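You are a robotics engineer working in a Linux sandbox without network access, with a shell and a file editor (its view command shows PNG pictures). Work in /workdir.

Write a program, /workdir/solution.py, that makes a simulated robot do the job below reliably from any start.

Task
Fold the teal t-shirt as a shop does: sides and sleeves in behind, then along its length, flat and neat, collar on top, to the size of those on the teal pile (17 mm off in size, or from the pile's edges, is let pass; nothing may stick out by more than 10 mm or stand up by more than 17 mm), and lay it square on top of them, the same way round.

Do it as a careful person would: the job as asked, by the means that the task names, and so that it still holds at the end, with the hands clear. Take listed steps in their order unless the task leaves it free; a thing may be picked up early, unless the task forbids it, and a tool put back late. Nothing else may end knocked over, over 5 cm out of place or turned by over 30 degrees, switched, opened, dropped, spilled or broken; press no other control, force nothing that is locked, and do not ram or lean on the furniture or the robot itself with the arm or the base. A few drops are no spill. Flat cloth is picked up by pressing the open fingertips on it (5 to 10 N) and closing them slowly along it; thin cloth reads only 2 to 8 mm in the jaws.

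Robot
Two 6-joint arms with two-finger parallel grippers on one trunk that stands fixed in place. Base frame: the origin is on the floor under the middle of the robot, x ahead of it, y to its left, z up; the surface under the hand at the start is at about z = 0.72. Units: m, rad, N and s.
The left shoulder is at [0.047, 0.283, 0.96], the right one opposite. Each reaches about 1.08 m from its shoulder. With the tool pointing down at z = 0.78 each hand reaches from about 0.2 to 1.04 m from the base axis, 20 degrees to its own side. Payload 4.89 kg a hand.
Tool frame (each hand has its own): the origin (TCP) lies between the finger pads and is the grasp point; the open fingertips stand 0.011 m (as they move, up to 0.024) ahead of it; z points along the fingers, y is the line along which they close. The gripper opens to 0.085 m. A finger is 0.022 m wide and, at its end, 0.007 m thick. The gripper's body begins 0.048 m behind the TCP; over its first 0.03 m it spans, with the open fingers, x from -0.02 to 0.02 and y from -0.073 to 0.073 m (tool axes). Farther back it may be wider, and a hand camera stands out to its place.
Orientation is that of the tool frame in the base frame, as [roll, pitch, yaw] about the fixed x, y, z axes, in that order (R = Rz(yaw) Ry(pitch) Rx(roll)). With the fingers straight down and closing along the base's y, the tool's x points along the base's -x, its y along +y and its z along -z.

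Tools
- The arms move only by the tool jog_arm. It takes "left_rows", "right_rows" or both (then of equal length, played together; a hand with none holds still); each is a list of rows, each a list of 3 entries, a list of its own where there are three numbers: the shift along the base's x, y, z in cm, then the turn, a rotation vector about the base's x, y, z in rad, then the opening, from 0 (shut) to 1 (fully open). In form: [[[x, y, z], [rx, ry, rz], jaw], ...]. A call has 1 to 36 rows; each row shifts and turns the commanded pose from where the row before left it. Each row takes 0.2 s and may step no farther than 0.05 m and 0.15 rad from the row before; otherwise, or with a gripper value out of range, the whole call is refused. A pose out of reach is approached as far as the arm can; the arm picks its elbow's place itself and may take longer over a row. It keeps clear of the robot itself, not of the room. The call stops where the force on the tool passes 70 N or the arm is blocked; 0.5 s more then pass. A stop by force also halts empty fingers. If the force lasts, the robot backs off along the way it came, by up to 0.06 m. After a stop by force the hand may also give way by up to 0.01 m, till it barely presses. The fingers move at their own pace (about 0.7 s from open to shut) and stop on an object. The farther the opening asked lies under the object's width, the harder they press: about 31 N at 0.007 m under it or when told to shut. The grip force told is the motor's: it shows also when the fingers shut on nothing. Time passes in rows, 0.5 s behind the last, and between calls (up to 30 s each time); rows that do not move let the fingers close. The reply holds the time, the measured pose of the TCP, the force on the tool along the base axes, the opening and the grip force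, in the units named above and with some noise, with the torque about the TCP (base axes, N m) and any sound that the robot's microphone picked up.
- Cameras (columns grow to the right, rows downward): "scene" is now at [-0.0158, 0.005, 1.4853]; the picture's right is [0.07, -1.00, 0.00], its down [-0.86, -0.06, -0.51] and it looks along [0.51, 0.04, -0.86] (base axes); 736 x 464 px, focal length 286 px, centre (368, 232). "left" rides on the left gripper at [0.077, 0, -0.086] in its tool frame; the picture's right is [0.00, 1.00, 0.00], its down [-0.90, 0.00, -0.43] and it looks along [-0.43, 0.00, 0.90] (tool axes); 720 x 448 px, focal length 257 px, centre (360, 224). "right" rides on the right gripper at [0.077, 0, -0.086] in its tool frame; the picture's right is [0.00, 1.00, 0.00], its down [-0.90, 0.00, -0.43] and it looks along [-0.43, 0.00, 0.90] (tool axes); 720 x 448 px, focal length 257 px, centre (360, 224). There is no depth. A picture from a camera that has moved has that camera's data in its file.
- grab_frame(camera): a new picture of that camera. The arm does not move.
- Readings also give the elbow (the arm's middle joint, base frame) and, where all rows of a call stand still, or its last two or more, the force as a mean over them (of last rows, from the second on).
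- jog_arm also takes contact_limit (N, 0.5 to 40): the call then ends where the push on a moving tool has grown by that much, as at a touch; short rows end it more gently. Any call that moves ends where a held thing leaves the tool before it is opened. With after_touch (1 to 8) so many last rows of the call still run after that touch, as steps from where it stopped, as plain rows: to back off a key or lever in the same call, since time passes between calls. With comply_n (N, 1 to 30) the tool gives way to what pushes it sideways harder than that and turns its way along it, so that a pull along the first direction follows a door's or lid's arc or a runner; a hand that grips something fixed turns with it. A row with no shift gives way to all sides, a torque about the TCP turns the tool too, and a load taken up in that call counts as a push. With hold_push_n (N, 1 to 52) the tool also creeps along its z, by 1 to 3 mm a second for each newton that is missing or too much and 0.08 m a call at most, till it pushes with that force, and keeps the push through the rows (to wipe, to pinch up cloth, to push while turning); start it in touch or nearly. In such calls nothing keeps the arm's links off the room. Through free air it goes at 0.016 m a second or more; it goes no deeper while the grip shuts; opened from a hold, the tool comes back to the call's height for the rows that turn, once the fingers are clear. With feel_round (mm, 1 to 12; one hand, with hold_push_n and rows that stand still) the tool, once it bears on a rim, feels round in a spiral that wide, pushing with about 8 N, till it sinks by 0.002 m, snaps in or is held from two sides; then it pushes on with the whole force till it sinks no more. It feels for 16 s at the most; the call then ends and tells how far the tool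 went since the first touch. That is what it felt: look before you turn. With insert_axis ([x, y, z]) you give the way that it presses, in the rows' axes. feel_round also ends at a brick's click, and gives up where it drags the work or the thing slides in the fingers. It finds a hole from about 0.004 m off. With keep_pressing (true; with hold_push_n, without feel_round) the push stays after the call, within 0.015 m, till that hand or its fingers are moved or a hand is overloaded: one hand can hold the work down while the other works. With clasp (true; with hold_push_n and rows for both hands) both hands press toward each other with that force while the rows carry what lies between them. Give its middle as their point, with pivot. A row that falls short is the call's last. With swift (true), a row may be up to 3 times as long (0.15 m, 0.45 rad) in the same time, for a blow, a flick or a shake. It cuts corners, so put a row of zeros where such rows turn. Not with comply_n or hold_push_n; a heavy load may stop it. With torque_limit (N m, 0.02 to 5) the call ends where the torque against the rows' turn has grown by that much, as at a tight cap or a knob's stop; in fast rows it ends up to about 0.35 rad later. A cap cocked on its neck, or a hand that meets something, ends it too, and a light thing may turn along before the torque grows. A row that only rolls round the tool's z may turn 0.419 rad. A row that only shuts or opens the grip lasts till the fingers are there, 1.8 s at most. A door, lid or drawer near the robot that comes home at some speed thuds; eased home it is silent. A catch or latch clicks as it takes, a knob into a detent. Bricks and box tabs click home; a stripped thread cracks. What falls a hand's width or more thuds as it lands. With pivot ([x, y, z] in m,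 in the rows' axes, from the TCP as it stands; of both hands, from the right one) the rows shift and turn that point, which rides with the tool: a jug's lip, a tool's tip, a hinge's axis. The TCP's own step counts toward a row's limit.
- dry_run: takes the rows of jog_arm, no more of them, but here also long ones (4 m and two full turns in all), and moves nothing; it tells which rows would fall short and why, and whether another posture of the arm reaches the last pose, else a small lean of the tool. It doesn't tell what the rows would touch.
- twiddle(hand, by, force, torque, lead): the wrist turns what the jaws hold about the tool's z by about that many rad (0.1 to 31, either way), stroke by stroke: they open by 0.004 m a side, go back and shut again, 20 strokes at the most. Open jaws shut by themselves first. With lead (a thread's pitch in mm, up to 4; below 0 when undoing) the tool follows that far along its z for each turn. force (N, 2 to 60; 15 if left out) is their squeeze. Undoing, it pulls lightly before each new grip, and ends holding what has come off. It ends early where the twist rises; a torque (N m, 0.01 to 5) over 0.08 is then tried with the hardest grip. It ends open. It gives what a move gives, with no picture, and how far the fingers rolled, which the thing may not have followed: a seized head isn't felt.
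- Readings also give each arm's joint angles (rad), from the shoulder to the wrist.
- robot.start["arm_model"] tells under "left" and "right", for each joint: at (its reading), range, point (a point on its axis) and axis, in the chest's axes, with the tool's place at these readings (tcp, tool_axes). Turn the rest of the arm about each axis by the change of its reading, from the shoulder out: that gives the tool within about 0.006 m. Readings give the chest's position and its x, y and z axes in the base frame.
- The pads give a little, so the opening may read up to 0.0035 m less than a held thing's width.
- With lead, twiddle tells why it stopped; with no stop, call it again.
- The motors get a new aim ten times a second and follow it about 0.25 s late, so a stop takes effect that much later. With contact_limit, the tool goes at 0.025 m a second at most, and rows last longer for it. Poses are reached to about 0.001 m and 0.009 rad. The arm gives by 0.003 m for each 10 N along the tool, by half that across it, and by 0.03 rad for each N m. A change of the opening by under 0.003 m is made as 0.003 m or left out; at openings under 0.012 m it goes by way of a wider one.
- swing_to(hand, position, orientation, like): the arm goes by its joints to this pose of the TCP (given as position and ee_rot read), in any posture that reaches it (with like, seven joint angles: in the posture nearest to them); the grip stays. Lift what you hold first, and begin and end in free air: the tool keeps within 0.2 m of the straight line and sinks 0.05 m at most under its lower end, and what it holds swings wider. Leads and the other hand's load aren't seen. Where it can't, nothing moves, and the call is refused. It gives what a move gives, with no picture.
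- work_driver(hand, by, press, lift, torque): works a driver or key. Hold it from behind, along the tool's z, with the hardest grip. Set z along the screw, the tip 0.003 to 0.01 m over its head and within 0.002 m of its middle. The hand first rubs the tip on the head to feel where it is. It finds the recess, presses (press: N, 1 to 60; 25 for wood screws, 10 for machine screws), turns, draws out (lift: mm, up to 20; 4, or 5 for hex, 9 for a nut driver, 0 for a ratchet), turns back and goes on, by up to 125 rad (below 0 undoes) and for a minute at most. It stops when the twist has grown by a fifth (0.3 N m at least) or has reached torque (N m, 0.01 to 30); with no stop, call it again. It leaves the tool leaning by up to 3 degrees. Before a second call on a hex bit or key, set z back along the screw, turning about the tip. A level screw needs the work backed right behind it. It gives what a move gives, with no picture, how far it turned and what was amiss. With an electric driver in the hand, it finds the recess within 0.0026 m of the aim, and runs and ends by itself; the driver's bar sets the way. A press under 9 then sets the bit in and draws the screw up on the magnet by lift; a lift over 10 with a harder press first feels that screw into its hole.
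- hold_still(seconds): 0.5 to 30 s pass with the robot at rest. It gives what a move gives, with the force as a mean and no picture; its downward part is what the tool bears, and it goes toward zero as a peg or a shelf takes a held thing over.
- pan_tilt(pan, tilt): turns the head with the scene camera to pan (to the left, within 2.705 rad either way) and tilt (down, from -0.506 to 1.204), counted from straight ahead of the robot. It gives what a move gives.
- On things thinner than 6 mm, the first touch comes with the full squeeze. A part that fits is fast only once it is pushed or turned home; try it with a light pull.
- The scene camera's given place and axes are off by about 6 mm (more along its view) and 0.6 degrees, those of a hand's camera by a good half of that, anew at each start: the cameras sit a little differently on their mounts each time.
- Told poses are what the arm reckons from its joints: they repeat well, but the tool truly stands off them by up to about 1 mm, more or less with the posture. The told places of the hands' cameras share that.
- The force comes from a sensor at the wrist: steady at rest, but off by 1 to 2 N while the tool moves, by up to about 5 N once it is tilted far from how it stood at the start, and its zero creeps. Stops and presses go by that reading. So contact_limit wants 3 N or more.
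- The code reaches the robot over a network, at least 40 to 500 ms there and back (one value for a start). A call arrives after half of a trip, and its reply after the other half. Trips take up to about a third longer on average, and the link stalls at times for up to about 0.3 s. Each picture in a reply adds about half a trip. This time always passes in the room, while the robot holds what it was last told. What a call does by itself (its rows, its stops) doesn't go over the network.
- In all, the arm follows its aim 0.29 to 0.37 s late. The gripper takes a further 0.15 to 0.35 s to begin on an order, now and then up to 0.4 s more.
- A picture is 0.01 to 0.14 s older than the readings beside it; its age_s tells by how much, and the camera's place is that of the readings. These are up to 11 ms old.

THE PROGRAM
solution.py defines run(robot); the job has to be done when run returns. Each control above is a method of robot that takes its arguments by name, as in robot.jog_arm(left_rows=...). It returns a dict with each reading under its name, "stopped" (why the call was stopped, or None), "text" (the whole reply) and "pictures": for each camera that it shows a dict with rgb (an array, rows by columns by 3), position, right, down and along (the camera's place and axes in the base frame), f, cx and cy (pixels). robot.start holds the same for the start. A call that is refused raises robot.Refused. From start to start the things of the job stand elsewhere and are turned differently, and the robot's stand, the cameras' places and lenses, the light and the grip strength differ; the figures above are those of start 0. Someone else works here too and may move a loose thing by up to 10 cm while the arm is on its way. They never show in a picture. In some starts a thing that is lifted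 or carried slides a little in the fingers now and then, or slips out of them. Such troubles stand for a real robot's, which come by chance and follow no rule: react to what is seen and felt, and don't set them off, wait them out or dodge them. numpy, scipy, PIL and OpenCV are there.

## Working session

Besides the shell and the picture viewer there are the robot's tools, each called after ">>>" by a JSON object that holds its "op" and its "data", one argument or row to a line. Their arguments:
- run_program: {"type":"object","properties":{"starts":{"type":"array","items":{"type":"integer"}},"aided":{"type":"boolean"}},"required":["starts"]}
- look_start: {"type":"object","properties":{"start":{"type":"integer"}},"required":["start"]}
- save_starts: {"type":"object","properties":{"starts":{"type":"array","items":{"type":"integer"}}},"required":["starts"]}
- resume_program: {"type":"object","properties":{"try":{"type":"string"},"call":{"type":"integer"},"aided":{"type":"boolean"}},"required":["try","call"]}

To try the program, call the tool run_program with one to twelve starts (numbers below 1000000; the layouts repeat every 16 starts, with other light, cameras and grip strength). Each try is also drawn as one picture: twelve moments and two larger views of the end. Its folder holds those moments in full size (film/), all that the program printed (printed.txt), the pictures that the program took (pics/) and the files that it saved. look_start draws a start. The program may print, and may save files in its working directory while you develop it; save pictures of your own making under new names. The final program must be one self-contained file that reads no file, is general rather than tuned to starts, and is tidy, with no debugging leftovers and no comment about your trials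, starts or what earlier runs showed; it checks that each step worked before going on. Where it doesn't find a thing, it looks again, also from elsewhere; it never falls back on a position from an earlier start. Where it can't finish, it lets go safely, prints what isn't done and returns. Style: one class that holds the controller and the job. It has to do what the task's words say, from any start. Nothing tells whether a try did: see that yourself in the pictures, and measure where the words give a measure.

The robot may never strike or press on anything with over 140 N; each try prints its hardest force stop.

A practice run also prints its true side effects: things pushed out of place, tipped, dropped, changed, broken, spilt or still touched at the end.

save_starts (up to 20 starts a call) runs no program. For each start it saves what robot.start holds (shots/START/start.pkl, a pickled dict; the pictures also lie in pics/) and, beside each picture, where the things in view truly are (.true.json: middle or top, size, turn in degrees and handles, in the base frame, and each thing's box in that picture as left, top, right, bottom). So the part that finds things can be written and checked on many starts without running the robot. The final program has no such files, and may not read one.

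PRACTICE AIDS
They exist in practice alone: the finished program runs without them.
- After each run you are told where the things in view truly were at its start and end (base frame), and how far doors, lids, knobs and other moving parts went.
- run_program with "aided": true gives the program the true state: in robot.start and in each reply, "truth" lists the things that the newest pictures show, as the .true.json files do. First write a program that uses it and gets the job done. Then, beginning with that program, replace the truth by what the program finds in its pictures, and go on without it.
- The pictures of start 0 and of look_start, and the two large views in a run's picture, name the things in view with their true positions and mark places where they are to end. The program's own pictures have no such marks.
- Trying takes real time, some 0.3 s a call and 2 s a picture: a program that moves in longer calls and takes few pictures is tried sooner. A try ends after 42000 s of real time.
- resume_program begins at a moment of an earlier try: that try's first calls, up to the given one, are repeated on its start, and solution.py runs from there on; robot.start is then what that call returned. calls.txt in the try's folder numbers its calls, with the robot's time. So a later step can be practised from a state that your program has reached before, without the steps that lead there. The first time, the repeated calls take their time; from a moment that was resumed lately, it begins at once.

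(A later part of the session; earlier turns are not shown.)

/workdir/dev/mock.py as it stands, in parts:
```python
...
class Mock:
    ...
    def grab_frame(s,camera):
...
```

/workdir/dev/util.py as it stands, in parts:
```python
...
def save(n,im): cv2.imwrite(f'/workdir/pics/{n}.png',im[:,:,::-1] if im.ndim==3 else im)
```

>>> {"op": "run_program", "data": {
  "starts": [52000,52001,52002,52003,52004,52007,52008,52010,52011,52013,52014,52015],
  "aided": false
}}

```text
start 52000: the program ran to its end; ended at 252 s after 93 calls; force stops 0; side effects: none; picture: runs/045_start52000/film.png
truly, at the start (base frame, m): teal t-shirt middle [0.498, -0.064, 0.722], its own corners (two of the hem, then the upper outer ends) [[0.261, -0.223, 0.722], [0.273, 0.11, 0.722], [0.622, 0.184, 0.723], [0.604, -0.321, 0.723]], the middle of its top edge [0.701, -0.071, 0.722], 100% lying open; folded teal t-shirt middle [0.375, -0.444, 0.751], turned -118.0 degrees; folded teal t-shirt middle [0.368, -0.446, 0.73], turned -121.0 degrees
truly, at the end (base frame, m): teal t-shirt middle [0.369, -0.44, 0.773], its own corners (two of the hem, then the upper outer ends) [[0.486, -0.44, 0.766], [0.438, -0.509, 0.777], [0.433, -0.412, 0.779], [0.393, -0.506, 0.778]], the middle of its top edge [0.468, -0.498, 0.763], 28% lying open; folded teal t-shirt middle [0.375, -0.444, 0.751], turned -118.0 degrees; folded teal t-shirt middle [0.368, -0.446, 0.73], turned -121.0 degrees
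The shirt lies folded on the pile.

start 52001: the program ran to its end; ended at 268 s after 112 calls; force stops 0; side effects: none; picture: runs/045_start52001/film.png
truly, at the start (base frame, m): teal t-shirt middle [0.454, 0.044, 0.722], its own corners (two of the hem, then the upper outer ends) [[0.225, -0.126, 0.722], [0.22, 0.206, 0.722], [0.564, 0.298, 0.723], [0.573, -0.206, 0.723]], the middle of its top edge [0.657, 0.048, 0.722], 100% lying open; folded teal t-shirt middle [0.43, -0.378, 0.751], turned -118.0 degrees; folded teal t-shirt middle [0.423, -0.38, 0.73], turned -120.0 degrees
truly, at the end (base frame, m): teal t-shirt middle [0.42, -0.372, 0.773], its own corners (two of the hem, then the upper outer ends) [[0.508, -0.398, 0.78], [0.494, -0.451, 0.769], [0.483, -0.347, 0.776], [0.431, -0.439, 0.776]], the middle of its top edge [0.52, -0.418, 0.765], 27% lying open; folded teal t-shirt middle [0.43, -0.378, 0.751], turned -118.0 degrees; folded teal t-shirt middle [0.423, -0.38, 0.73], turned -120.0 degrees
The shirt lies folded on the pile.

start 52002: the program ran to its end; ended at 236 s after 108 calls; force stops 0; side effects: none; picture: runs/045_start52002/film.png
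truly, at the start (base frame, m): teal t-shirt middle [0.482, 0.011, 0.722], its own corners (two of the hem, then the upper outer ends) [[0.275, -0.186, 0.722], [0.23, 0.144, 0.722], [0.562, 0.276, 0.723], [0.63, -0.224, 0.723]], the middle of its top edge [0.683, 0.038, 0.722], 100% lying open; folded teal t-shirt middle [0.337, -0.272, 0.751], turned -88.0 degrees; folded teal t-shirt middle [0.336, -0.28, 0.73], turned -91.0 degrees
truly, at the end (base frame, m): teal t-shirt middle [0.325, -0.273, 0.775], its own corners (two of the hem, then the upper outer ends) [[0.413, -0.229, 0.771], [0.419, -0.304, 0.768], [0.378, -0.218, 0.789], [0.367, -0.321, 0.779]], the middle of its top edge [0.444, -0.268, 0.763], 27% lying open; folded teal t-shirt middle [0.337, -0.272, 0.751], turned -88.0 degrees; folded teal t-shirt middle [0.336, -0.28, 0.73], turned -91.0 degrees
The shirt lies folded on the pile.

start 52003: the program ran to its end; ended at 189 s after 90 calls; force stops 0; side effects: none; picture: runs/045_start52003/film.png
truly, at the start (base frame, m): teal t-shirt middle [0.504, 0.003, 0.722], its own corners (two of the hem, then the upper outer ends) [[0.255, -0.136, 0.722], [0.293, 0.195, 0.722], [0.647, 0.241, 0.723], [0.589, -0.261, 0.723]], the middle of its top edge [0.706, -0.02, 0.722], 100% lying open; folded teal t-shirt middle [0.527, -0.438, 0.751], turned -114.0 degrees; folded teal t-shirt middle [0.521, -0.44, 0.73], turned -117.0 degrees
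truly, at the end (base frame, m): teal t-shirt middle [0.52, -0.436, 0.773], its own corners (two of the hem, then the upper outer ends) [[0.62, -0.459, 0.769], [0.599, -0.507, 0.769], [0.581, -0.405, 0.783], [0.534, -0.498, 0.772]], the middle of its top edge [0.624, -0.478, 0.764], 28% lying open; folded teal t-shirt middle [0.527, -0.438, 0.751], turned -114.0 degrees; folded teal t-shirt middle [0.521, -0.44, 0.73], turned -117.0 degrees
The shirt lies folded on the pile.

start 52004: the program ran to its end; ended at 248 s after 108 calls; force stops 0; side effects: none; picture: runs/045_start52004/film.png
truly, at the start (base frame, m): teal t-shirt middle [0.452, 0.02, 0.722], its own corners (two of the hem, then the upper outer ends) [[0.242, -0.173, 0.722], [0.203, 0.158, 0.722], [0.537, 0.284, 0.723], [0.596, -0.218, 0.723]], the middle of its top edge [0.653, 0.043, 0.722], 100% lying open; folded teal t-shirt middle [0.375, -0.397, 0.751], turned -87.0 degrees; folded teal t-shirt middle [0.375, -0.404, 0.73], turned -90.0 degrees
truly, at the end (base frame, m): teal t-shirt middle [0.366, -0.396, 0.774], its own corners (two of the hem, then the upper outer ends) [[0.469, -0.351, 0.767], [0.47, -0.42, 0.768], [0.398, -0.342, 0.777], [0.403, -0.454, 0.772]], the middle of its top edge [0.479, -0.385, 0.764], 26% lying open; folded teal t-shirt middle [0.375, -0.397, 0.751], turned -87.0 degrees; folded teal t-shirt middle [0.375, -0.404, 0.73], turned -90.0 degrees
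The shirt lies folded on the pile.

start 52007: the program ran to its end; ended at 196 s after 88 calls; force stops 0; side effects: none; picture: runs/045_start52007/film.png
truly, at the start (base frame, m): teal t-shirt middle [0.477, 0.01, 0.722], its own corners (two of the hem, then the upper outer ends) [[0.238, -0.146, 0.722], [0.254, 0.187, 0.722], [0.604, 0.256, 0.723], [0.58, -0.248, 0.723]], the middle of its top edge [0.68, 0.0, 0.722], 100% lying open; folded teal t-shirt middle [0.462, -0.446, 0.751], turned -97.0 degrees; folded teal t-shirt middle [0.46, -0.46, 0.73], turned -99.0 degrees
truly, at the end (base frame, m): teal t-shirt middle [0.449, -0.444, 0.774], its own corners (two of the hem, then the upper outer ends) [[0.547, -0.423, 0.766], [0.541, -0.483, 0.765], [0.504, -0.396, 0.784], [0.484, -0.503, 0.774]], the middle of its top edge [0.561, -0.458, 0.763], 27% lying open; folded teal t-shirt middle [0.462, -0.446, 0.751], turned -97.0 degrees; folded teal t-shirt middle [0.46, -0.46, 0.73], turned -99.0 degrees
The shirt lies folded on the pile.

start 52008: the program ran to its end; ended at 254 s after 118 calls; force stops 0; side effects: none; picture: runs/045_start52008/film.png
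truly, at the start (base frame, m): teal t-shirt middle [0.483, 0.018, 0.722], its own corners (two of the hem, then the upper outer ends) [[0.225, -0.104, 0.722], [0.286, 0.224, 0.722], [0.642, 0.245, 0.723], [0.55, -0.251, 0.723]], the middle of its top edge [0.682, -0.019, 0.722], 100% lying open; folded teal t-shirt middle [0.419, -0.368, 0.751], turned -95.0 degrees; folded teal t-shirt middle [0.417, -0.381, 0.73], turned -98.0 degrees
truly, at the end (base frame, m): teal t-shirt middle [0.412, -0.367, 0.773], its own corners (two of the hem, then the upper outer ends) [[0.523, -0.333, 0.766], [0.514, -0.413, 0.77], [0.458, -0.32, 0.775], [0.446, -0.428, 0.772]], the middle of its top edge [0.52, -0.375, 0.764], 26% lying open; folded teal t-shirt middle [0.419, -0.368, 0.751], turned -95.0 degrees; folded teal t-shirt middle [0.417, -0.381, 0.73], turned -98.0 degrees
The shirt lies folded on the pile.

start 52010: the program ran to its end; ended at 257 s after 113 calls; force stops 0; side effects: none; picture: runs/045_start52010/film.png
truly, at the start (base frame, m): teal t-shirt middle [0.502, -0.118, 0.722], its own corners (two of the hem, then the upper outer ends) [[0.235, -0.218, 0.722], [0.322, 0.104, 0.722], [0.679, 0.096, 0.723], [0.546, -0.391, 0.723]], the middle of its top edge [0.698, -0.171, 0.722], 100% lying open; folded teal t-shirt middle [0.427, -0.501, 0.751], turned -97.0 degrees; folded teal t-shirt middle [0.424, -0.516, 0.73], turned -100.0 degrees
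truly, at the end (base frame, m): teal t-shirt middle [0.413, -0.501, 0.773], its own corners (two of the hem, then the upper outer ends) [[0.514, -0.487, 0.767], [0.503, -0.531, 0.777], [0.454, -0.449, 0.775], [0.451, -0.557, 0.774]], the middle of its top edge [0.526, -0.527, 0.763], 27% lying open; folded teal t-shirt middle [0.427, -0.501, 0.751], turned -97.0 degrees; folded teal t-shirt middle [0.424, -0.516, 0.73], turned -100.0 degrees
The shirt lies folded on the pile.

start 52011: the program ran to its end; ended at 217 s after 93 calls; force stops 0; side effects: none; picture: runs/045_start52011/film.png
truly, at the start (base frame, m): teal t-shirt middle [0.514, 0.096, 0.722], its own corners (two of the hem, then the upper outer ends) [[0.287, -0.077, 0.722], [0.278, 0.256, 0.722], [0.622, 0.352, 0.723], [0.636, -0.153, 0.723]], the middle of its top edge [0.717, 0.102, 0.722], 100% lying open; folded teal t-shirt middle [0.469, -0.327, 0.751], turned -92.0 degrees; folded teal t-shirt middle [0.467, -0.338, 0.73], turned -94.0 degrees
truly, at the end (base frame, m): teal t-shirt middle [0.462, -0.327, 0.773], its own corners (two of the hem, then the upper outer ends) [[0.563, -0.302, 0.769], [0.568, -0.367, 0.766], [0.505, -0.272, 0.775], [0.511, -0.373, 0.772]], the middle of its top edge [0.573, -0.33, 0.763], 27% lying open; folded teal t-shirt middle [0.469, -0.327, 0.751], turned -92.0 degrees; folded teal t-shirt middle [0.467, -0.338, 0.73], turned -94.0 degrees
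The shirt lies folded on the pile.

start 52013: the program ran to its end; ended at 265 s after 117 calls; force stops 0; side effects: none; picture: runs/045_start52013/film.png
truly, at the start (base frame, m): teal t-shirt middle [0.436, 0.13, 0.722], its own corners (two of the hem, then the upper outer ends) [[0.215, -0.05, 0.722], [0.195, 0.283, 0.722], [0.536, 0.389, 0.723], [0.566, -0.115, 0.723]], the middle of its top edge [0.639, 0.142, 0.722], 100% lying open; folded teal t-shirt middle [0.404, -0.307, 0.751], turned -111.0 degrees; folded teal t-shirt middle [0.399, -0.311, 0.73], turned -114.0 degrees
truly, at the end (base frame, m): teal t-shirt middle [0.395, -0.304, 0.774], its own corners (two of the hem, then the upper outer ends) [[0.492, -0.307, 0.767], [0.476, -0.374, 0.769], [0.455, -0.274, 0.777], [0.426, -0.365, 0.773]], the middle of its top edge [0.499, -0.352, 0.763], 28% lying open; folded teal t-shirt middle [0.404, -0.307, 0.751], turned -111.0 degrees; folded teal t-shirt middle [0.399, -0.311, 0.73], turned -114.0 degrees
The shirt lies folded on the pile.

start 52014: the program ran to its end; ended at 203 s after 88 calls; force stops 0; side effects: none; picture: runs/045_start52014/film.png
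truly, at the start (base frame, m): teal t-shirt middle [0.506, 0.048, 0.722], its own corners (two of the hem, then the upper outer ends) [[0.321, -0.169, 0.722], [0.241, 0.155, 0.722], [0.557, 0.321, 0.723], [0.678, -0.169, 0.723]], the middle of its top edge [0.703, 0.097, 0.722], 100% lying open; folded teal t-shirt middle [0.502, -0.411, 0.751], turned -86.0 degrees; folded teal t-shirt middle [0.504, -0.417, 0.73], turned -88.0 degrees
truly, at the end (base frame, m): teal t-shirt middle [0.492, -0.416, 0.774], its own corners (two of the hem, then the upper outer ends) [[0.592, -0.388, 0.775], [0.588, -0.435, 0.769], [0.529, -0.371, 0.775], [0.535, -0.476, 0.772]], the middle of its top edge [0.607, -0.415, 0.763], 26% lying open; folded teal t-shirt middle [0.502, -0.411, 0.751], turned -86.0 degrees; folded teal t-shirt middle [0.504, -0.417, 0.73], turned -88.0 degrees
The shirt lies folded on the pile.

start 52015: the program ran to its end; ended at 236 s after 114 calls; force stops 0; side effects: none; picture: runs/045_start52015/film.png
truly, at the start (base frame, m): teal t-shirt middle [0.446, -0.1, 0.722], its own corners (two of the hem, then the upper outer ends) [[0.171, -0.177, 0.722], [0.286, 0.136, 0.722], [0.64, 0.097, 0.723], [0.467, -0.376, 0.723]], the middle of its top edge [0.636, -0.17, 0.722], 100% lying open; folded teal t-shirt middle [0.466, -0.547, 0.751], turned -113.0 degrees; folded teal t-shirt middle [0.46, -0.549, 0.73], turned -116.0 degrees
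truly, at the end (base frame, m): teal t-shirt middle [0.452, -0.542, 0.774], its own corners (two of the hem, then the upper outer ends) [[0.533, -0.557, 0.767], [0.526, -0.594, 0.768], [0.517, -0.52, 0.782], [0.472, -0.606, 0.775]], the middle of its top edge [0.558, -0.594, 0.763], 28% lying open; folded teal t-shirt middle [0.466, -0.546, 0.751], turned -113.0 degrees; folded teal t-shirt middle [0.46, -0.549, 0.73], turned -116.0 degrees
The shirt lies folded on the pile.
```

```bash
cd /workdir/dev; python3 tv3.py 045 4 0.0008
```

```text
045_start52000 beyond the pile: far -1 left +3 near +1 right +1  size off +1 x +4
045_start52001 beyond the pile: far -6 left +1 near +2 right -2  size off -3 x -1
045_start52002 beyond the pile: far +1 left -3 near +2 right +5  size off +3 x +1
045_start52003 beyond the pile: far -0 left -3 near -3 right +2  size off -3 x -1
045_start52004 beyond the pile: far -0 left +2 near -4 right -3  size off -4 x -2
045_start52007 beyond the pile: far -6 left +1 near +5 right +2  size off -2 x +3
045_start52008 beyond the pile: far -0 left +2 near -4 right +1  size off -4 x +3
045_start52010 beyond the pile: far -3 left -7 near +5 right +6  size off +2 x -0
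045_start52011 beyond the pile: far +1 left +6 near -0 right +1  size off +1 x +7
045_start52013 beyond the pile: far -2 left +3 near +4 right +5  size off +1 x +8
045_start52014 beyond the pile: far +1 left -10 near -0 right +4  size off +1 x -6
045_start52015 beyond the pile: far -2 left -6 near +5 right +4  size off +3 x -2
```

View /workdir/pics/t.png

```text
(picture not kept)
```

```bash
cd /workdir; ls runs/045_start52002 runs/045_start52002/film; python3 -c "
from PIL import Image
import glob
for f in sorted(glob.glob('runs/045_start52002/film/*'))+['runs/045_start52002/film.png']:
    if f.endswith('png'): print(f, Image.open(f).size)"; tail -4 runs/045_start52002/calls.txt | cut -c1-200
```

```text
runs/045_start52002:
calls.txt
film
film.png
pics
printed.txt
solution.py

runs/045_start52002/film:
00_0s.png
01_20s.png
02_37s.png
03_54s.png
04_77s.png
05_91s.png
06_105s.png
07_120s.png
08_145s.png
09_177s.png
10_201s.png
11_236s.png
runs/045_start52002/film/00_0s.png (640, 400)
runs/045_start52002/film/01_20s.png (640, 400)
runs/045_start52002/film/02_37s.png (640, 400)
runs/045_start52002/film/03_54s.png (640, 400)
runs/045_start52002/film/04_77s.png (640, 400)
runs/045_start52002/film/05_91s.png (640, 400)
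runs/045_start52002/film/06_105s.png (640, 400)
runs/045_start52002/film/07_120s.png (640, 400)
runs/045_start52002/film/08_145s.png (640, 400)
runs/045_start52002/film/09_177s.png (640, 400)
runs/045_start52002/film/10_201s.png (640, 400)
runs/045_start52002/film/11_236s.png (640, 400)
runs/045_start52002/film.png (1280, 1000)
105 230.7 s jog_arm
106 233.3 s jog_arm
107 233.4 s grab_frame
108 235.9 s jog_arm
```

View /workdir/runs/045_start52002/film.png

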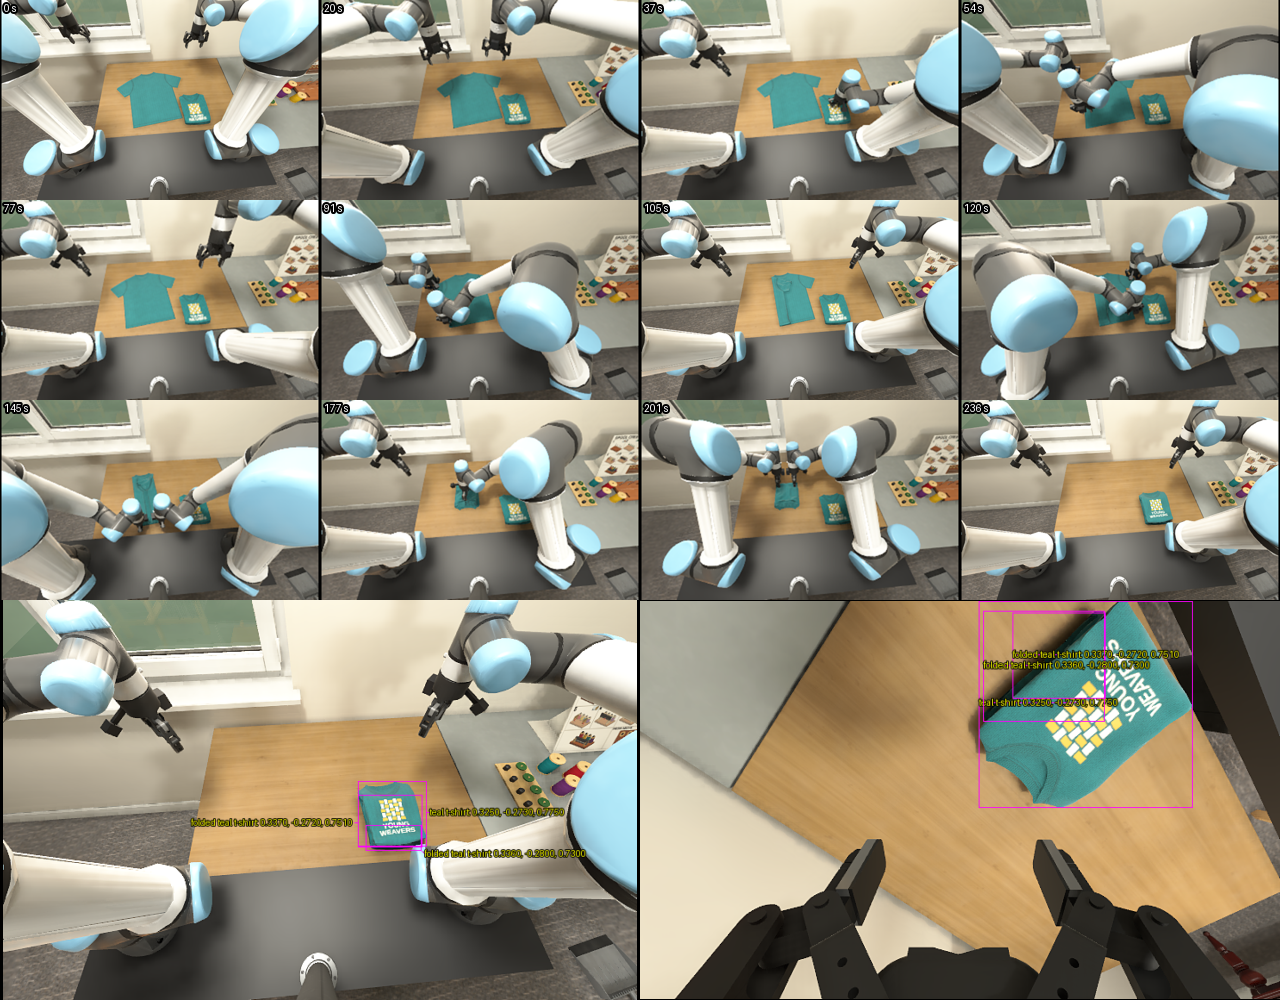

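```bash
cd /workdir; cat > dev/top.py <<'E'
def run(robot):
    for t in robot.grab_frame(camera="scene").get("truth") or []:
        if "shirt" in t["name"]:
            print({k: v for k, v in t.items() if k != "box"})
E
cp dev/top.py solution.py
```

```text
(no output)
```

>>> {"op": "resume_program", "data": {
  "try": "045_start52002",
  "call": 108,
  "aided": true
}}

```text
start 52002: the program ran to its end; ended at 236 s after 1 calls; force stops 0; side effects: none; picture: runs/046_start52002/film.png
truly, at the start (base frame, m): teal t-shirt middle [0.482, 0.011, 0.722], its own corners (two of the hem, then the upper outer ends) [[0.275, -0.186, 0.722], [0.23, 0.144, 0.722], [0.562, 0.276, 0.723], [0.63, -0.224, 0.723]], the middle of its top edge [0.683, 0.038, 0.722], 100% lying open; folded teal t-shirt middle [0.337, -0.272, 0.751], turned -88.0 degrees; folded teal t-shirt middle [0.336, -0.28, 0.73], turned -91.0 degrees
truly, at the end (base frame, m): teal t-shirt middle [0.325, -0.273, 0.775], its own corners (two of the hem, then the upper outer ends) [[0.413, -0.229, 0.771], [0.419, -0.304, 0.768], [0.378, -0.218, 0.789], [0.367, -0.321, 0.779]], the middle of its top edge [0.444, -0.268, 0.763], 27% lying open; folded teal t-shirt middle [0.337, -0.272, 0.751], turned -88.0 degrees; folded teal t-shirt middle [0.336, -0.28, 0.73], turned -91.0 degrees
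{'name': 'teal t-shirt', 'centre': [0.325, -0.273, 0.775], 'corners': [[0.443, -0.36, 0.767], [0.426, -0.178, 0.767], [0.225, -0.196, 0.789], [0.231, -0.358, 0.784]], 'top_z': 0.796, 'own_corners': [[0.413, -0.229, 0.771], [0.419, -0.304, 0.768], [0.378, -0.218, 0.789], [0.367, -0.321, 0.779]], 'lies_open': 0.27, 'neck': [0.444, -0.268, 0.763]}
{'name': 'folded teal t-shirt', 'centre': [0.337, -0.272, 0.751], 'size': [0.189, 0.229, 0.021], 'yaw': -88.0, 'tilt': 0, 'foot_top_z': [0.741, 0.762]}
{'name': 'folded teal t-shirt', 'centre': [0.336, -0.28, 0.73], 'size': [0.189, 0.229, 0.021], 'yaw': -91.0, 'tilt': 0, 'foot_top_z': [0.718, 0.742]}
```

```bash
cd /workdir; cp dev/main_v8.py solution.py
```

```text
(no output)
```

```bash
cd /workdir; cmp dev/main_v8.py solution.py && echo same
```

```text
same
```

>>> {"op": "run_program", "data": {
  "starts": [68005,68006,68009,68012,73010,73013,73014,73015,73017,73019,73020,73022],
  "aided": false
}}

```text
start 68005: the program ran to its end; ended at 240 s after 117 calls; force stops 0; side effects: none; picture: runs/047_start68005/film.png
truly, at the start (base frame, m): teal t-shirt middle [0.422, 0.018, 0.722], its own corners (two of the hem, then the upper outer ends) [[0.193, -0.151, 0.722], [0.189, 0.182, 0.722], [0.534, 0.272, 0.723], [0.54, -0.233, 0.723]], the middle of its top edge [0.625, 0.02, 0.722], 100% lying open; folded teal t-shirt middle [0.5, -0.449, 0.751], turned -85.0 degrees; folded teal t-shirt middle [0.502, -0.455, 0.73], turned -88.0 degrees
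truly, at the end (base frame, m): teal t-shirt middle [0.492, -0.449, 0.773], its own corners (two of the hem, then the upper outer ends) [[0.584, -0.429, 0.775], [0.6, -0.482, 0.767], [0.531, -0.392, 0.778], [0.543, -0.485, 0.772]], the middle of its top edge [0.603, -0.436, 0.766], 27% lying open; folded teal t-shirt middle [0.5, -0.449, 0.751], turned -85.0 degrees; folded teal t-shirt middle [0.502, -0.455, 0.73], turned -88.0 degrees
The shirt lies folded on the pile.

start 68006: the program ran to its end; ended at 245 s after 118 calls; force stops 0; side effects: none; picture: runs/047_start68006/film.png
truly, at the start (base frame, m): teal t-shirt middle [0.472, 0.02, 0.722], its own corners (two of the hem, then the upper outer ends) [[0.217, -0.107, 0.722], [0.27, 0.222, 0.722], [0.626, 0.25, 0.723], [0.545, -0.248, 0.723]], the middle of its top edge [0.672, -0.013, 0.722], 100% lying open; folded teal t-shirt middle [0.394, -0.455, 0.751], turned -86.0 degrees; folded teal t-shirt middle [0.396, -0.461, 0.73], turned -88.0 degrees
truly, at the end (base frame, m): teal t-shirt middle [0.382, -0.454, 0.774], its own corners (two of the hem, then the upper outer ends) [[0.47, -0.422, 0.769], [0.479, -0.476, 0.767], [0.419, -0.4, 0.779], [0.433, -0.503, 0.776]], the middle of its top edge [0.497, -0.457, 0.763], 27% lying open; folded teal t-shirt middle [0.394, -0.455, 0.751], turned -86.0 degrees; folded teal t-shirt middle [0.396, -0.461, 0.73], turned -88.0 degrees
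The shirt lies folded on the pile.

start 68009: the program ran to its end; ended at 300 s after 133 calls; force stops 0; side effects: none; picture: runs/047_start68009/film.png
truly, at the start (base frame, m): teal t-shirt middle [0.434, -0.13, 0.722], its own corners (two of the hem, then the upper outer ends) [[0.24, -0.339, 0.722], [0.174, -0.012, 0.722], [0.497, 0.14, 0.723], [0.596, -0.354, 0.723]], the middle of its top edge [0.633, -0.09, 0.722], 100% lying open; folded teal t-shirt middle [0.36, -0.528, 0.751], turned -62.0 degrees; folded teal t-shirt middle [0.363, -0.539, 0.73], turned -65.0 degrees
truly, at the end (base frame, m): teal t-shirt middle [0.347, -0.533, 0.775], its own corners (two of the hem, then the upper outer ends) [[0.416, -0.486, 0.766], [0.448, -0.522, 0.766], [0.355, -0.462, 0.787], [0.409, -0.577, 0.781]], the middle of its top edge [0.446, -0.476, 0.763], 26% lying open; folded teal t-shirt middle [0.36, -0.528, 0.751], turned -62.0 degrees; folded teal t-shirt middle [0.363, -0.539, 0.73], turned -65.0 degrees
The shirt lies folded on the pile.

start 68012: the program ran to its end; ended at 206 s after 90 calls; force stops 0; side effects: none; picture: runs/047_start68012/film.png
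truly, at the start (base frame, m): teal t-shirt middle [0.484, -0.049, 0.722], its own corners (two of the hem, then the upper outer ends) [[0.231, -0.181, 0.722], [0.279, 0.149, 0.722], [0.634, 0.184, 0.723], [0.562, -0.315, 0.723]], the middle of its top edge [0.685, -0.078, 0.722], 100% lying open; folded teal t-shirt middle [0.459, -0.457, 0.751], turned -119.0 degrees; folded teal t-shirt middle [0.452, -0.459, 0.73], turned -122.0 degrees
truly, at the end (base frame, m): teal t-shirt middle [0.452, -0.454, 0.774], its own corners (two of the hem, then the upper outer ends) [[0.544, -0.476, 0.768], [0.52, -0.523, 0.767], [0.528, -0.441, 0.777], [0.469, -0.526, 0.779]], the middle of its top edge [0.555, -0.512, 0.763], 28% lying open; folded teal t-shirt middle [0.459, -0.457, 0.751], turned -119.0 degrees; folded teal t-shirt middle [0.452, -0.459, 0.73], turned -122.0 degrees
The shirt lies folded on the pile.

start 73010: the program ran to its end; ended at 238 s after 110 calls; force stops 0; side effects: none; picture: runs/047_start73010/film.png
truly, at the start (base frame, m): teal t-shirt middle [0.482, 0.011, 0.722], its own corners (two of the hem, then the upper outer ends) [[0.275, -0.186, 0.722], [0.23, 0.144, 0.722], [0.562, 0.276, 0.723], [0.63, -0.224, 0.723]], the middle of its top edge [0.683, 0.038, 0.722], 100% lying open; folded teal t-shirt middle [0.337, -0.272, 0.751], turned -88.0 degrees; folded teal t-shirt middle [0.336, -0.28, 0.73], turned -91.0 degrees
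truly, at the end (base frame, m): teal t-shirt middle [0.328, -0.271, 0.774], its own corners (two of the hem, then the upper outer ends) [[0.423, -0.254, 0.778], [0.43, -0.295, 0.771], [0.365, -0.217, 0.775], [0.357, -0.333, 0.775]], the middle of its top edge [0.442, -0.263, 0.764], 26% lying open; folded teal t-shirt middle [0.337, -0.272, 0.751], turned -88.0 degrees; folded teal t-shirt middle [0.336, -0.28, 0.73], turned -91.0 degrees
The shirt lies folded on the pile.

start 73013: the program ran to its end; ended at 264 s after 112 calls; force stops 0; side effects: none; picture: runs/047_start73013/film.png
truly, at the start (base frame, m): teal t-shirt middle [0.422, 0.018, 0.722], its own corners (two of the hem, then the upper outer ends) [[0.193, -0.151, 0.722], [0.189, 0.182, 0.722], [0.534, 0.272, 0.723], [0.54, -0.233, 0.723]], the middle of its top edge [0.625, 0.02, 0.722], 100% lying open; folded teal t-shirt middle [0.5, -0.449, 0.751], turned -85.0 degrees; folded teal t-shirt middle [0.502, -0.455, 0.73], turned -88.0 degrees
truly, at the end (base frame, m): teal t-shirt middle [0.49, -0.451, 0.774], its own corners (two of the hem, then the upper outer ends) [[0.586, -0.42, 0.773], [0.577, -0.469, 0.78], [0.527, -0.395, 0.777], [0.548, -0.491, 0.778]], the middle of its top edge [0.603, -0.448, 0.763], 28% lying open; folded teal t-shirt middle [0.5, -0.449, 0.751], turned -85.0 degrees; folded teal t-shirt middle [0.502, -0.455, 0.73], turned -88.0 degrees
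The shirt lies folded on the pile.

start 73014: the program ran to its end; ended at 239 s after 118 calls; force stops 0; side effects: none; picture: runs/047_start73014/film.png
truly, at the start (base frame, m): teal t-shirt middle [0.472, 0.02, 0.722], its own corners (two of the hem, then the upper outer ends) [[0.217, -0.107, 0.722], [0.27, 0.222, 0.722], [0.626, 0.25, 0.723], [0.545, -0.248, 0.723]], the middle of its top edge [0.672, -0.013, 0.722], 100% lying open; folded teal t-shirt middle [0.394, -0.455, 0.751], turned -86.0 degrees; folded teal t-shirt middle [0.396, -0.461, 0.73], turned -88.0 degrees
truly, at the end (base frame, m): teal t-shirt middle [0.387, -0.454, 0.773], its own corners (two of the hem, then the upper outer ends) [[0.489, -0.408, 0.766], [0.494, -0.49, 0.769], [0.424, -0.397, 0.782], [0.437, -0.503, 0.774]], the middle of its top edge [0.496, -0.441, 0.763], 26% lying open; folded teal t-shirt middle [0.394, -0.455, 0.751], turned -86.0 degrees; folded teal t-shirt middle [0.396, -0.461, 0.73], turned -88.0 degrees
The shirt lies folded on the pile.

start 73015: the program ran to its end; ended at 210 s after 93 calls; force stops 0; side effects: none; picture: runs/047_start73015/film.png
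truly, at the start (base frame, m): teal t-shirt middle [0.477, 0.01, 0.722], its own corners (two of the hem, then the upper outer ends) [[0.238, -0.146, 0.722], [0.254, 0.187, 0.722], [0.604, 0.256, 0.723], [0.58, -0.248, 0.723]], the middle of its top edge [0.68, 0.0, 0.722], 100% lying open; folded teal t-shirt middle [0.462, -0.446, 0.751], turned -97.0 degrees; folded teal t-shirt middle [0.46, -0.46, 0.73], turned -99.0 degrees
truly, at the end (base frame, m): teal t-shirt middle [0.454, -0.444, 0.774], its own corners (two of the hem, then the upper outer ends) [[0.549, -0.415, 0.768], [0.544, -0.489, 0.773], [0.514, -0.4, 0.776], [0.496, -0.498, 0.777]], the middle of its top edge [0.572, -0.459, 0.763], 28% lying open; folded teal t-shirt middle [0.462, -0.446, 0.751], turned -97.0 degrees; folded teal t-shirt middle [0.46, -0.46, 0.73], turned -99.0 degrees
The shirt lies folded on the pile.

start 73017: the program ran to its end; ended at 183 s after 88 calls; force stops 0; side effects: none; picture: runs/047_start73017/film.png
truly, at the start (base frame, m): teal t-shirt middle [0.434, -0.13, 0.722], its own corners (two of the hem, then the upper outer ends) [[0.24, -0.339, 0.722], [0.174, -0.012, 0.722], [0.497, 0.14, 0.723], [0.596, -0.354, 0.723]], the middle of its top edge [0.633, -0.09, 0.722], 100% lying open; folded teal t-shirt middle [0.36, -0.528, 0.751], turned -62.0 degrees; folded teal t-shirt middle [0.363, -0.539, 0.73], turned -65.0 degrees
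truly, at the end (base frame, m): teal t-shirt middle [0.493, -0.094, 0.726], its own corners (two of the hem, then the upper outer ends) [[0.286, -0.276, 0.722], [0.319, -0.127, 0.737], [0.555, 0.079, 0.734], [0.644, -0.298, 0.722]], the middle of its top edge [0.678, -0.033, 0.722], 80% lying open; folded teal t-shirt middle [0.36, -0.528, 0.751], turned -62.0 degrees; folded teal t-shirt middle [0.363, -0.539, 0.73], turned -65.0 degrees
Not done: folding the right side in, folding the shirt along its length, turning it round, laying it on the pile, setting it square with the pile's edges. Reason: the left side has not stayed folded.

start 73019: the program ran to its end; ended at 221 s after 90 calls; force stops 0; side effects: none; picture: runs/047_start73019/film.png
truly, at the start (base frame, m): teal t-shirt middle [0.514, 0.096, 0.722], its own corners (two of the hem, then the upper outer ends) [[0.287, -0.077, 0.722], [0.278, 0.256, 0.722], [0.622, 0.351, 0.723], [0.636, -0.153, 0.723]], the middle of its top edge [0.717, 0.102, 0.722], 100% lying open; folded teal t-shirt middle [0.469, -0.328, 0.751], turned -92.0 degrees; folded teal t-shirt middle [0.467, -0.338, 0.73], turned -94.0 degrees
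truly, at the end (base frame, m): teal t-shirt middle [0.456, -0.325, 0.774], its own corners (two of the hem, then the upper outer ends) [[0.555, -0.289, 0.768], [0.555, -0.359, 0.771], [0.497, -0.269, 0.784], [0.494, -0.38, 0.773]], the middle of its top edge [0.569, -0.329, 0.763], 27% lying open; folded teal t-shirt middle [0.469, -0.328, 0.751], turned -92.0 degrees; folded teal t-shirt middle [0.467, -0.338, 0.73], turned -94.0 degrees
The shirt lies folded on the pile.

start 73020: the program ran to its end; ended at 190 s after 90 calls; force stops 0; side effects: none; picture: runs/047_start73020/film.png
truly, at the start (base frame, m): teal t-shirt middle [0.484, -0.049, 0.722], its own corners (two of the hem, then the upper outer ends) [[0.231, -0.181, 0.722], [0.279, 0.149, 0.722], [0.634, 0.184, 0.723], [0.562, -0.315, 0.723]], the middle of its top edge [0.685, -0.078, 0.722], 100% lying open; folded teal t-shirt middle [0.459, -0.457, 0.751], turned -119.0 degrees; folded teal t-shirt middle [0.452, -0.459, 0.73], turned -122.0 degrees
truly, at the end (base frame, m): teal t-shirt middle [0.454, -0.455, 0.774], its own corners (two of the hem, then the upper outer ends) [[0.558, -0.476, 0.769], [0.524, -0.537, 0.77], [0.522, -0.434, 0.782], [0.482, -0.519, 0.779]], the middle of its top edge [0.549, -0.514, 0.763], 28% lying open; folded teal t-shirt middle [0.459, -0.457, 0.751], turned -119.0 degrees; folded teal t-shirt middle [0.452, -0.459, 0.73], turned -122.0 degrees
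The shirt lies folded on the pile.

start 73022: the program ran to its end; ended at 215 s after 88 calls; force stops 0; side effects: none; picture: runs/047_start73022/film.png
truly, at the start (base frame, m): teal t-shirt middle [0.506, 0.048, 0.722], its own corners (two of the hem, then the upper outer ends) [[0.321, -0.169, 0.722], [0.241, 0.155, 0.722], [0.557, 0.321, 0.723], [0.678, -0.169, 0.723]], the middle of its top edge [0.703, 0.097, 0.722], 100% lying open; folded teal t-shirt middle [0.502, -0.411, 0.751], turned -86.0 degrees; folded teal t-shirt middle [0.504, -0.417, 0.73], turned -88.0 degrees
truly, at the end (base frame, m): teal t-shirt middle [0.495, -0.408, 0.773], its own corners (two of the hem, then the upper outer ends) [[0.592, -0.372, 0.769], [0.596, -0.427, 0.768], [0.536, -0.355, 0.777], [0.541, -0.458, 0.772]], the middle of its top edge [0.609, -0.395, 0.763], 27% lying open; folded teal t-shirt middle [0.502, -0.411, 0.751], turned -86.0 degrees; folded teal t-shirt middle [0.504, -0.417, 0.73], turned -88.0 degrees
The shirt lies folded on the pile.
```

```bash
cd /workdir/dev; python3 tv3.py 047_start68005,047_start68006,047_start68009,047_start68012,047_start73010,047_start73013,047_start73014,047_start73015,047_start73019,047_start73020,047_start73022 4 0.0008; tail -26 ../runs/047_start73017/calls.txt | cut -c1-200; ls ../runs/047_start73017/pics | tail -12
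```

```text
047_start68005 beyond the pile: far +1 left +2 near -1 right +3  size off -0 x +5
047_start68006 beyond the pile: far -3 left -2 near +5 right +2  size off +1 x +1
047_start68009 beyond the pile: far -6 left -3 near +4 right -6  size off -3 x -8
047_start68012 beyond the pile: far -2 left -2 near -0 right +2  size off -3 x +1
047_start73010 beyond the pile: far -1 left -5 near -0 right -3  size off -1 x -8
047_start73013 beyond the pile: far -2 left -0 near +4 right +6  size off +2 x +6
047_start73014 beyond the pile: far -0 left +4 near -4 right -6  size off -4 x -2
047_start73015 beyond the pile: far -0 left +1 near -0 right +2  size off -0 x +2
047_start73019 beyond the pile: far -5 left +2 near +5 right -5  size off -0 x -3
047_start73020 beyond the pile: far +2 left +4 near -3 right +8  size off -1 x +12
047_start73022 beyond the pile: far +2 left +5 near -3 right -3  size off -2 x +1
63 128.5 s grab_frame
64 134.5 s jog_arm
65 134.9 s grab_frame
66 136.7 s jog_arm
67 137.0 s grab_frame
68 139.8 s jog_arm
69 145.9 s jog_arm
70 146.3 s grab_frame
71 146.8 s grab_frame
72 149.4 s jog_arm
73 152.2 s jog_arm
74 152.5 s dry_run
75 152.9 s dry_run
76 153.3 s dry_run
77 153.7 s dry_run
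78 154.0 s dry_run
79 159.0 s jog_arm
80 162.8 s jog_arm
81 168.1 s jog_arm
82 169.5 s jog_arm
83 169.9 s grab_frame
84 173.3 s jog_arm
85 173.7 s grab_frame
86 176.8 s jog_arm
87 180.8 s jog_arm
88 182.6 s jog_arm
084_right.json
084_right.png
086_right.json
086_right.png
090_left.json
090_left.png
091_right.json
091_right.png
105_scene.json
105_scene.png
107_right.json
107_right.png
```

View /workdir/pics/t.png

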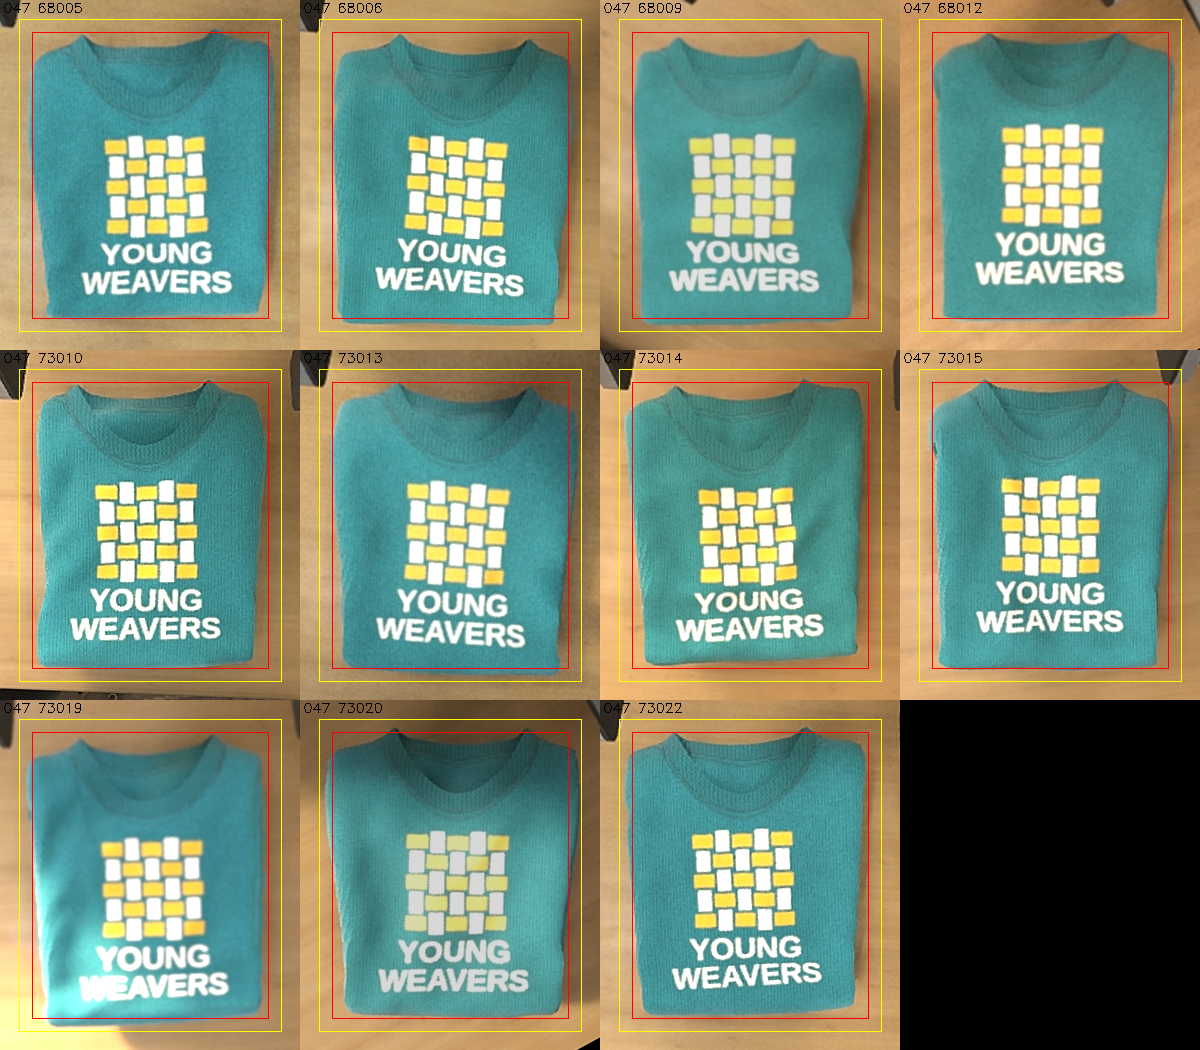

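View /workdir/runs/047_start73017/film.png

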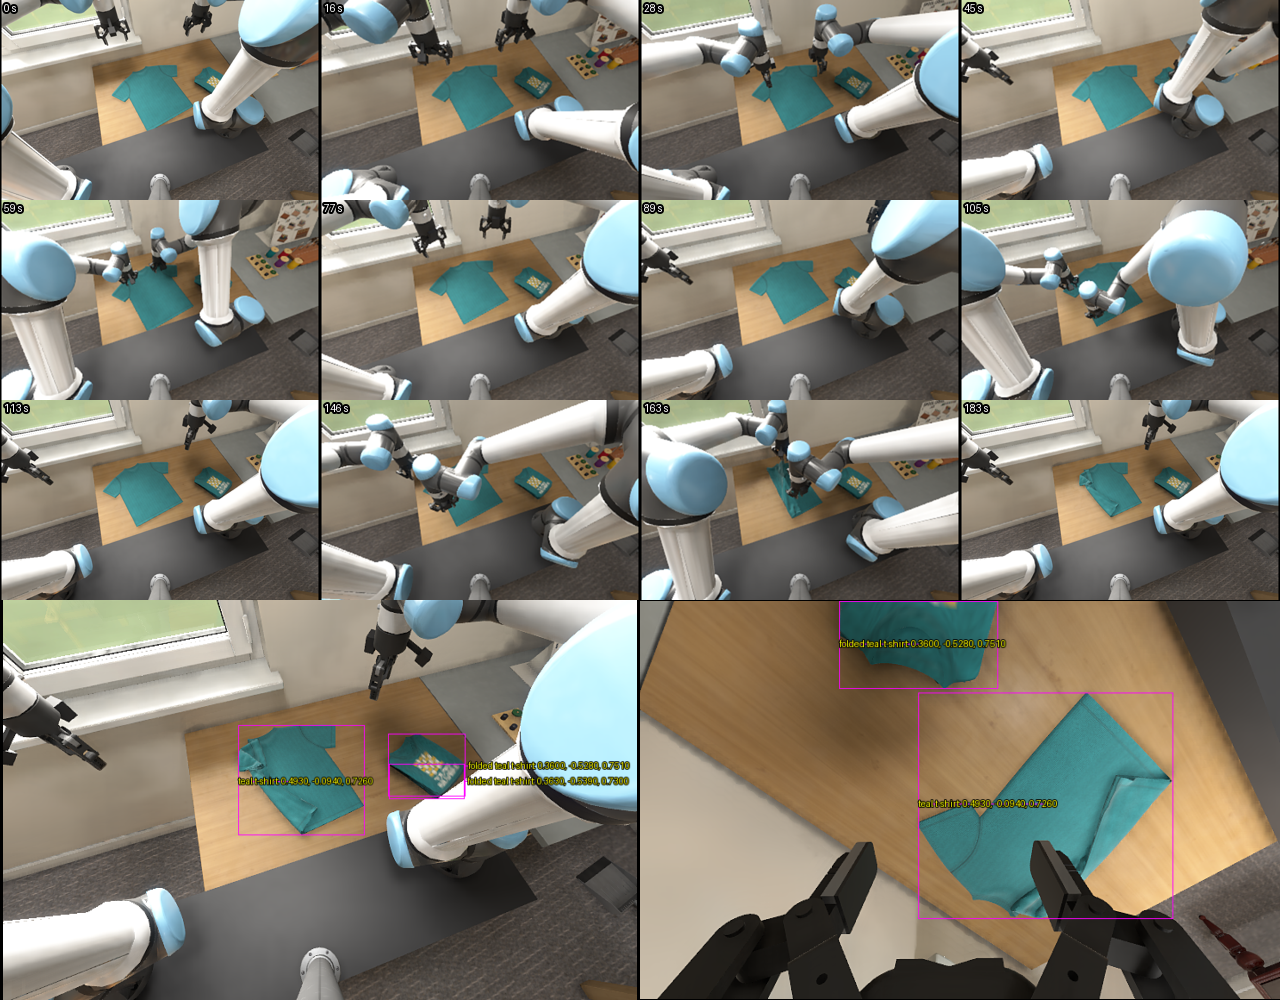

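```bash
cd /workdir; ls runs/047_start73017/film; python3 - <<'E'
from PIL import Image
import glob
a=Image.open(glob.glob('runs/047_start73017/film/10_*')[0]).crop((200,20,400,260)).resize((600,720),Image.BICUBIC)
b=Image.open('runs/047_start73017/pics/107_right.png')
im=Image.new('RGB',(1320,720)); im.paste(a,(0,0)); im.paste(b,(600,0)); im.save('pics/t.png')
E
cat dev/mkr.py dev/r4.py dev/p.py; grep -l "has not stayed folded\|with its sides folded" runs/*/printed.txt
```

```text
00_0s.png
01_16s.png
02_28s.png
03_45s.png
04_59s.png
05_77s.png
06_89s.png
07_105s.png
08_113s.png
09_146s.png
10_163s.png
11_183s.png
# mkr.py run tag files... : builds a development solution.py that goes on from a kept state
import sys,pickle,numpy as np
st=pickle.load(open(f'/workdir/runs/{sys.argv[1]}/state_{sys.argv[2]}.pkl','rb'))
src=''.join(open('/workdir/dev/'+f).read()+'\n' for f in sys.argv[3:])
src+=f'''
def which(robot): return 0
def restored(robot):
    st = pickle.loads({pickle.dumps(st)!r})
    s = ShirtFolder(robot)
    for h, g in st.pop('gaps').items(): s.adopt_reading(h, g)
    st['pile'] = Box(*st['pile']); st['packet'] = st['packet'] and Box(*st['packet']); s.__dict__.update(st)
    return s
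'''
open('/workdir/solution.py','w').write(src); print('call',st['call'])
def experiment(robot, k):
    s = restored(robot); s.__dict__.update(P); print('PAR', P); keep(s, 'survey'); print(s.far_limit)
    pinch = s.pinch
    def p(*a, **k):
        r = pinch(*a, **k); s.picture('left'); s.picture('right'); return r
    s.pinch = p
    s.lay_on_pile(); print(s.measure_laid()); corner_views(s)
P = dict(LAST_TILT=0.6)
runs/047_start73017/printed.txt
```

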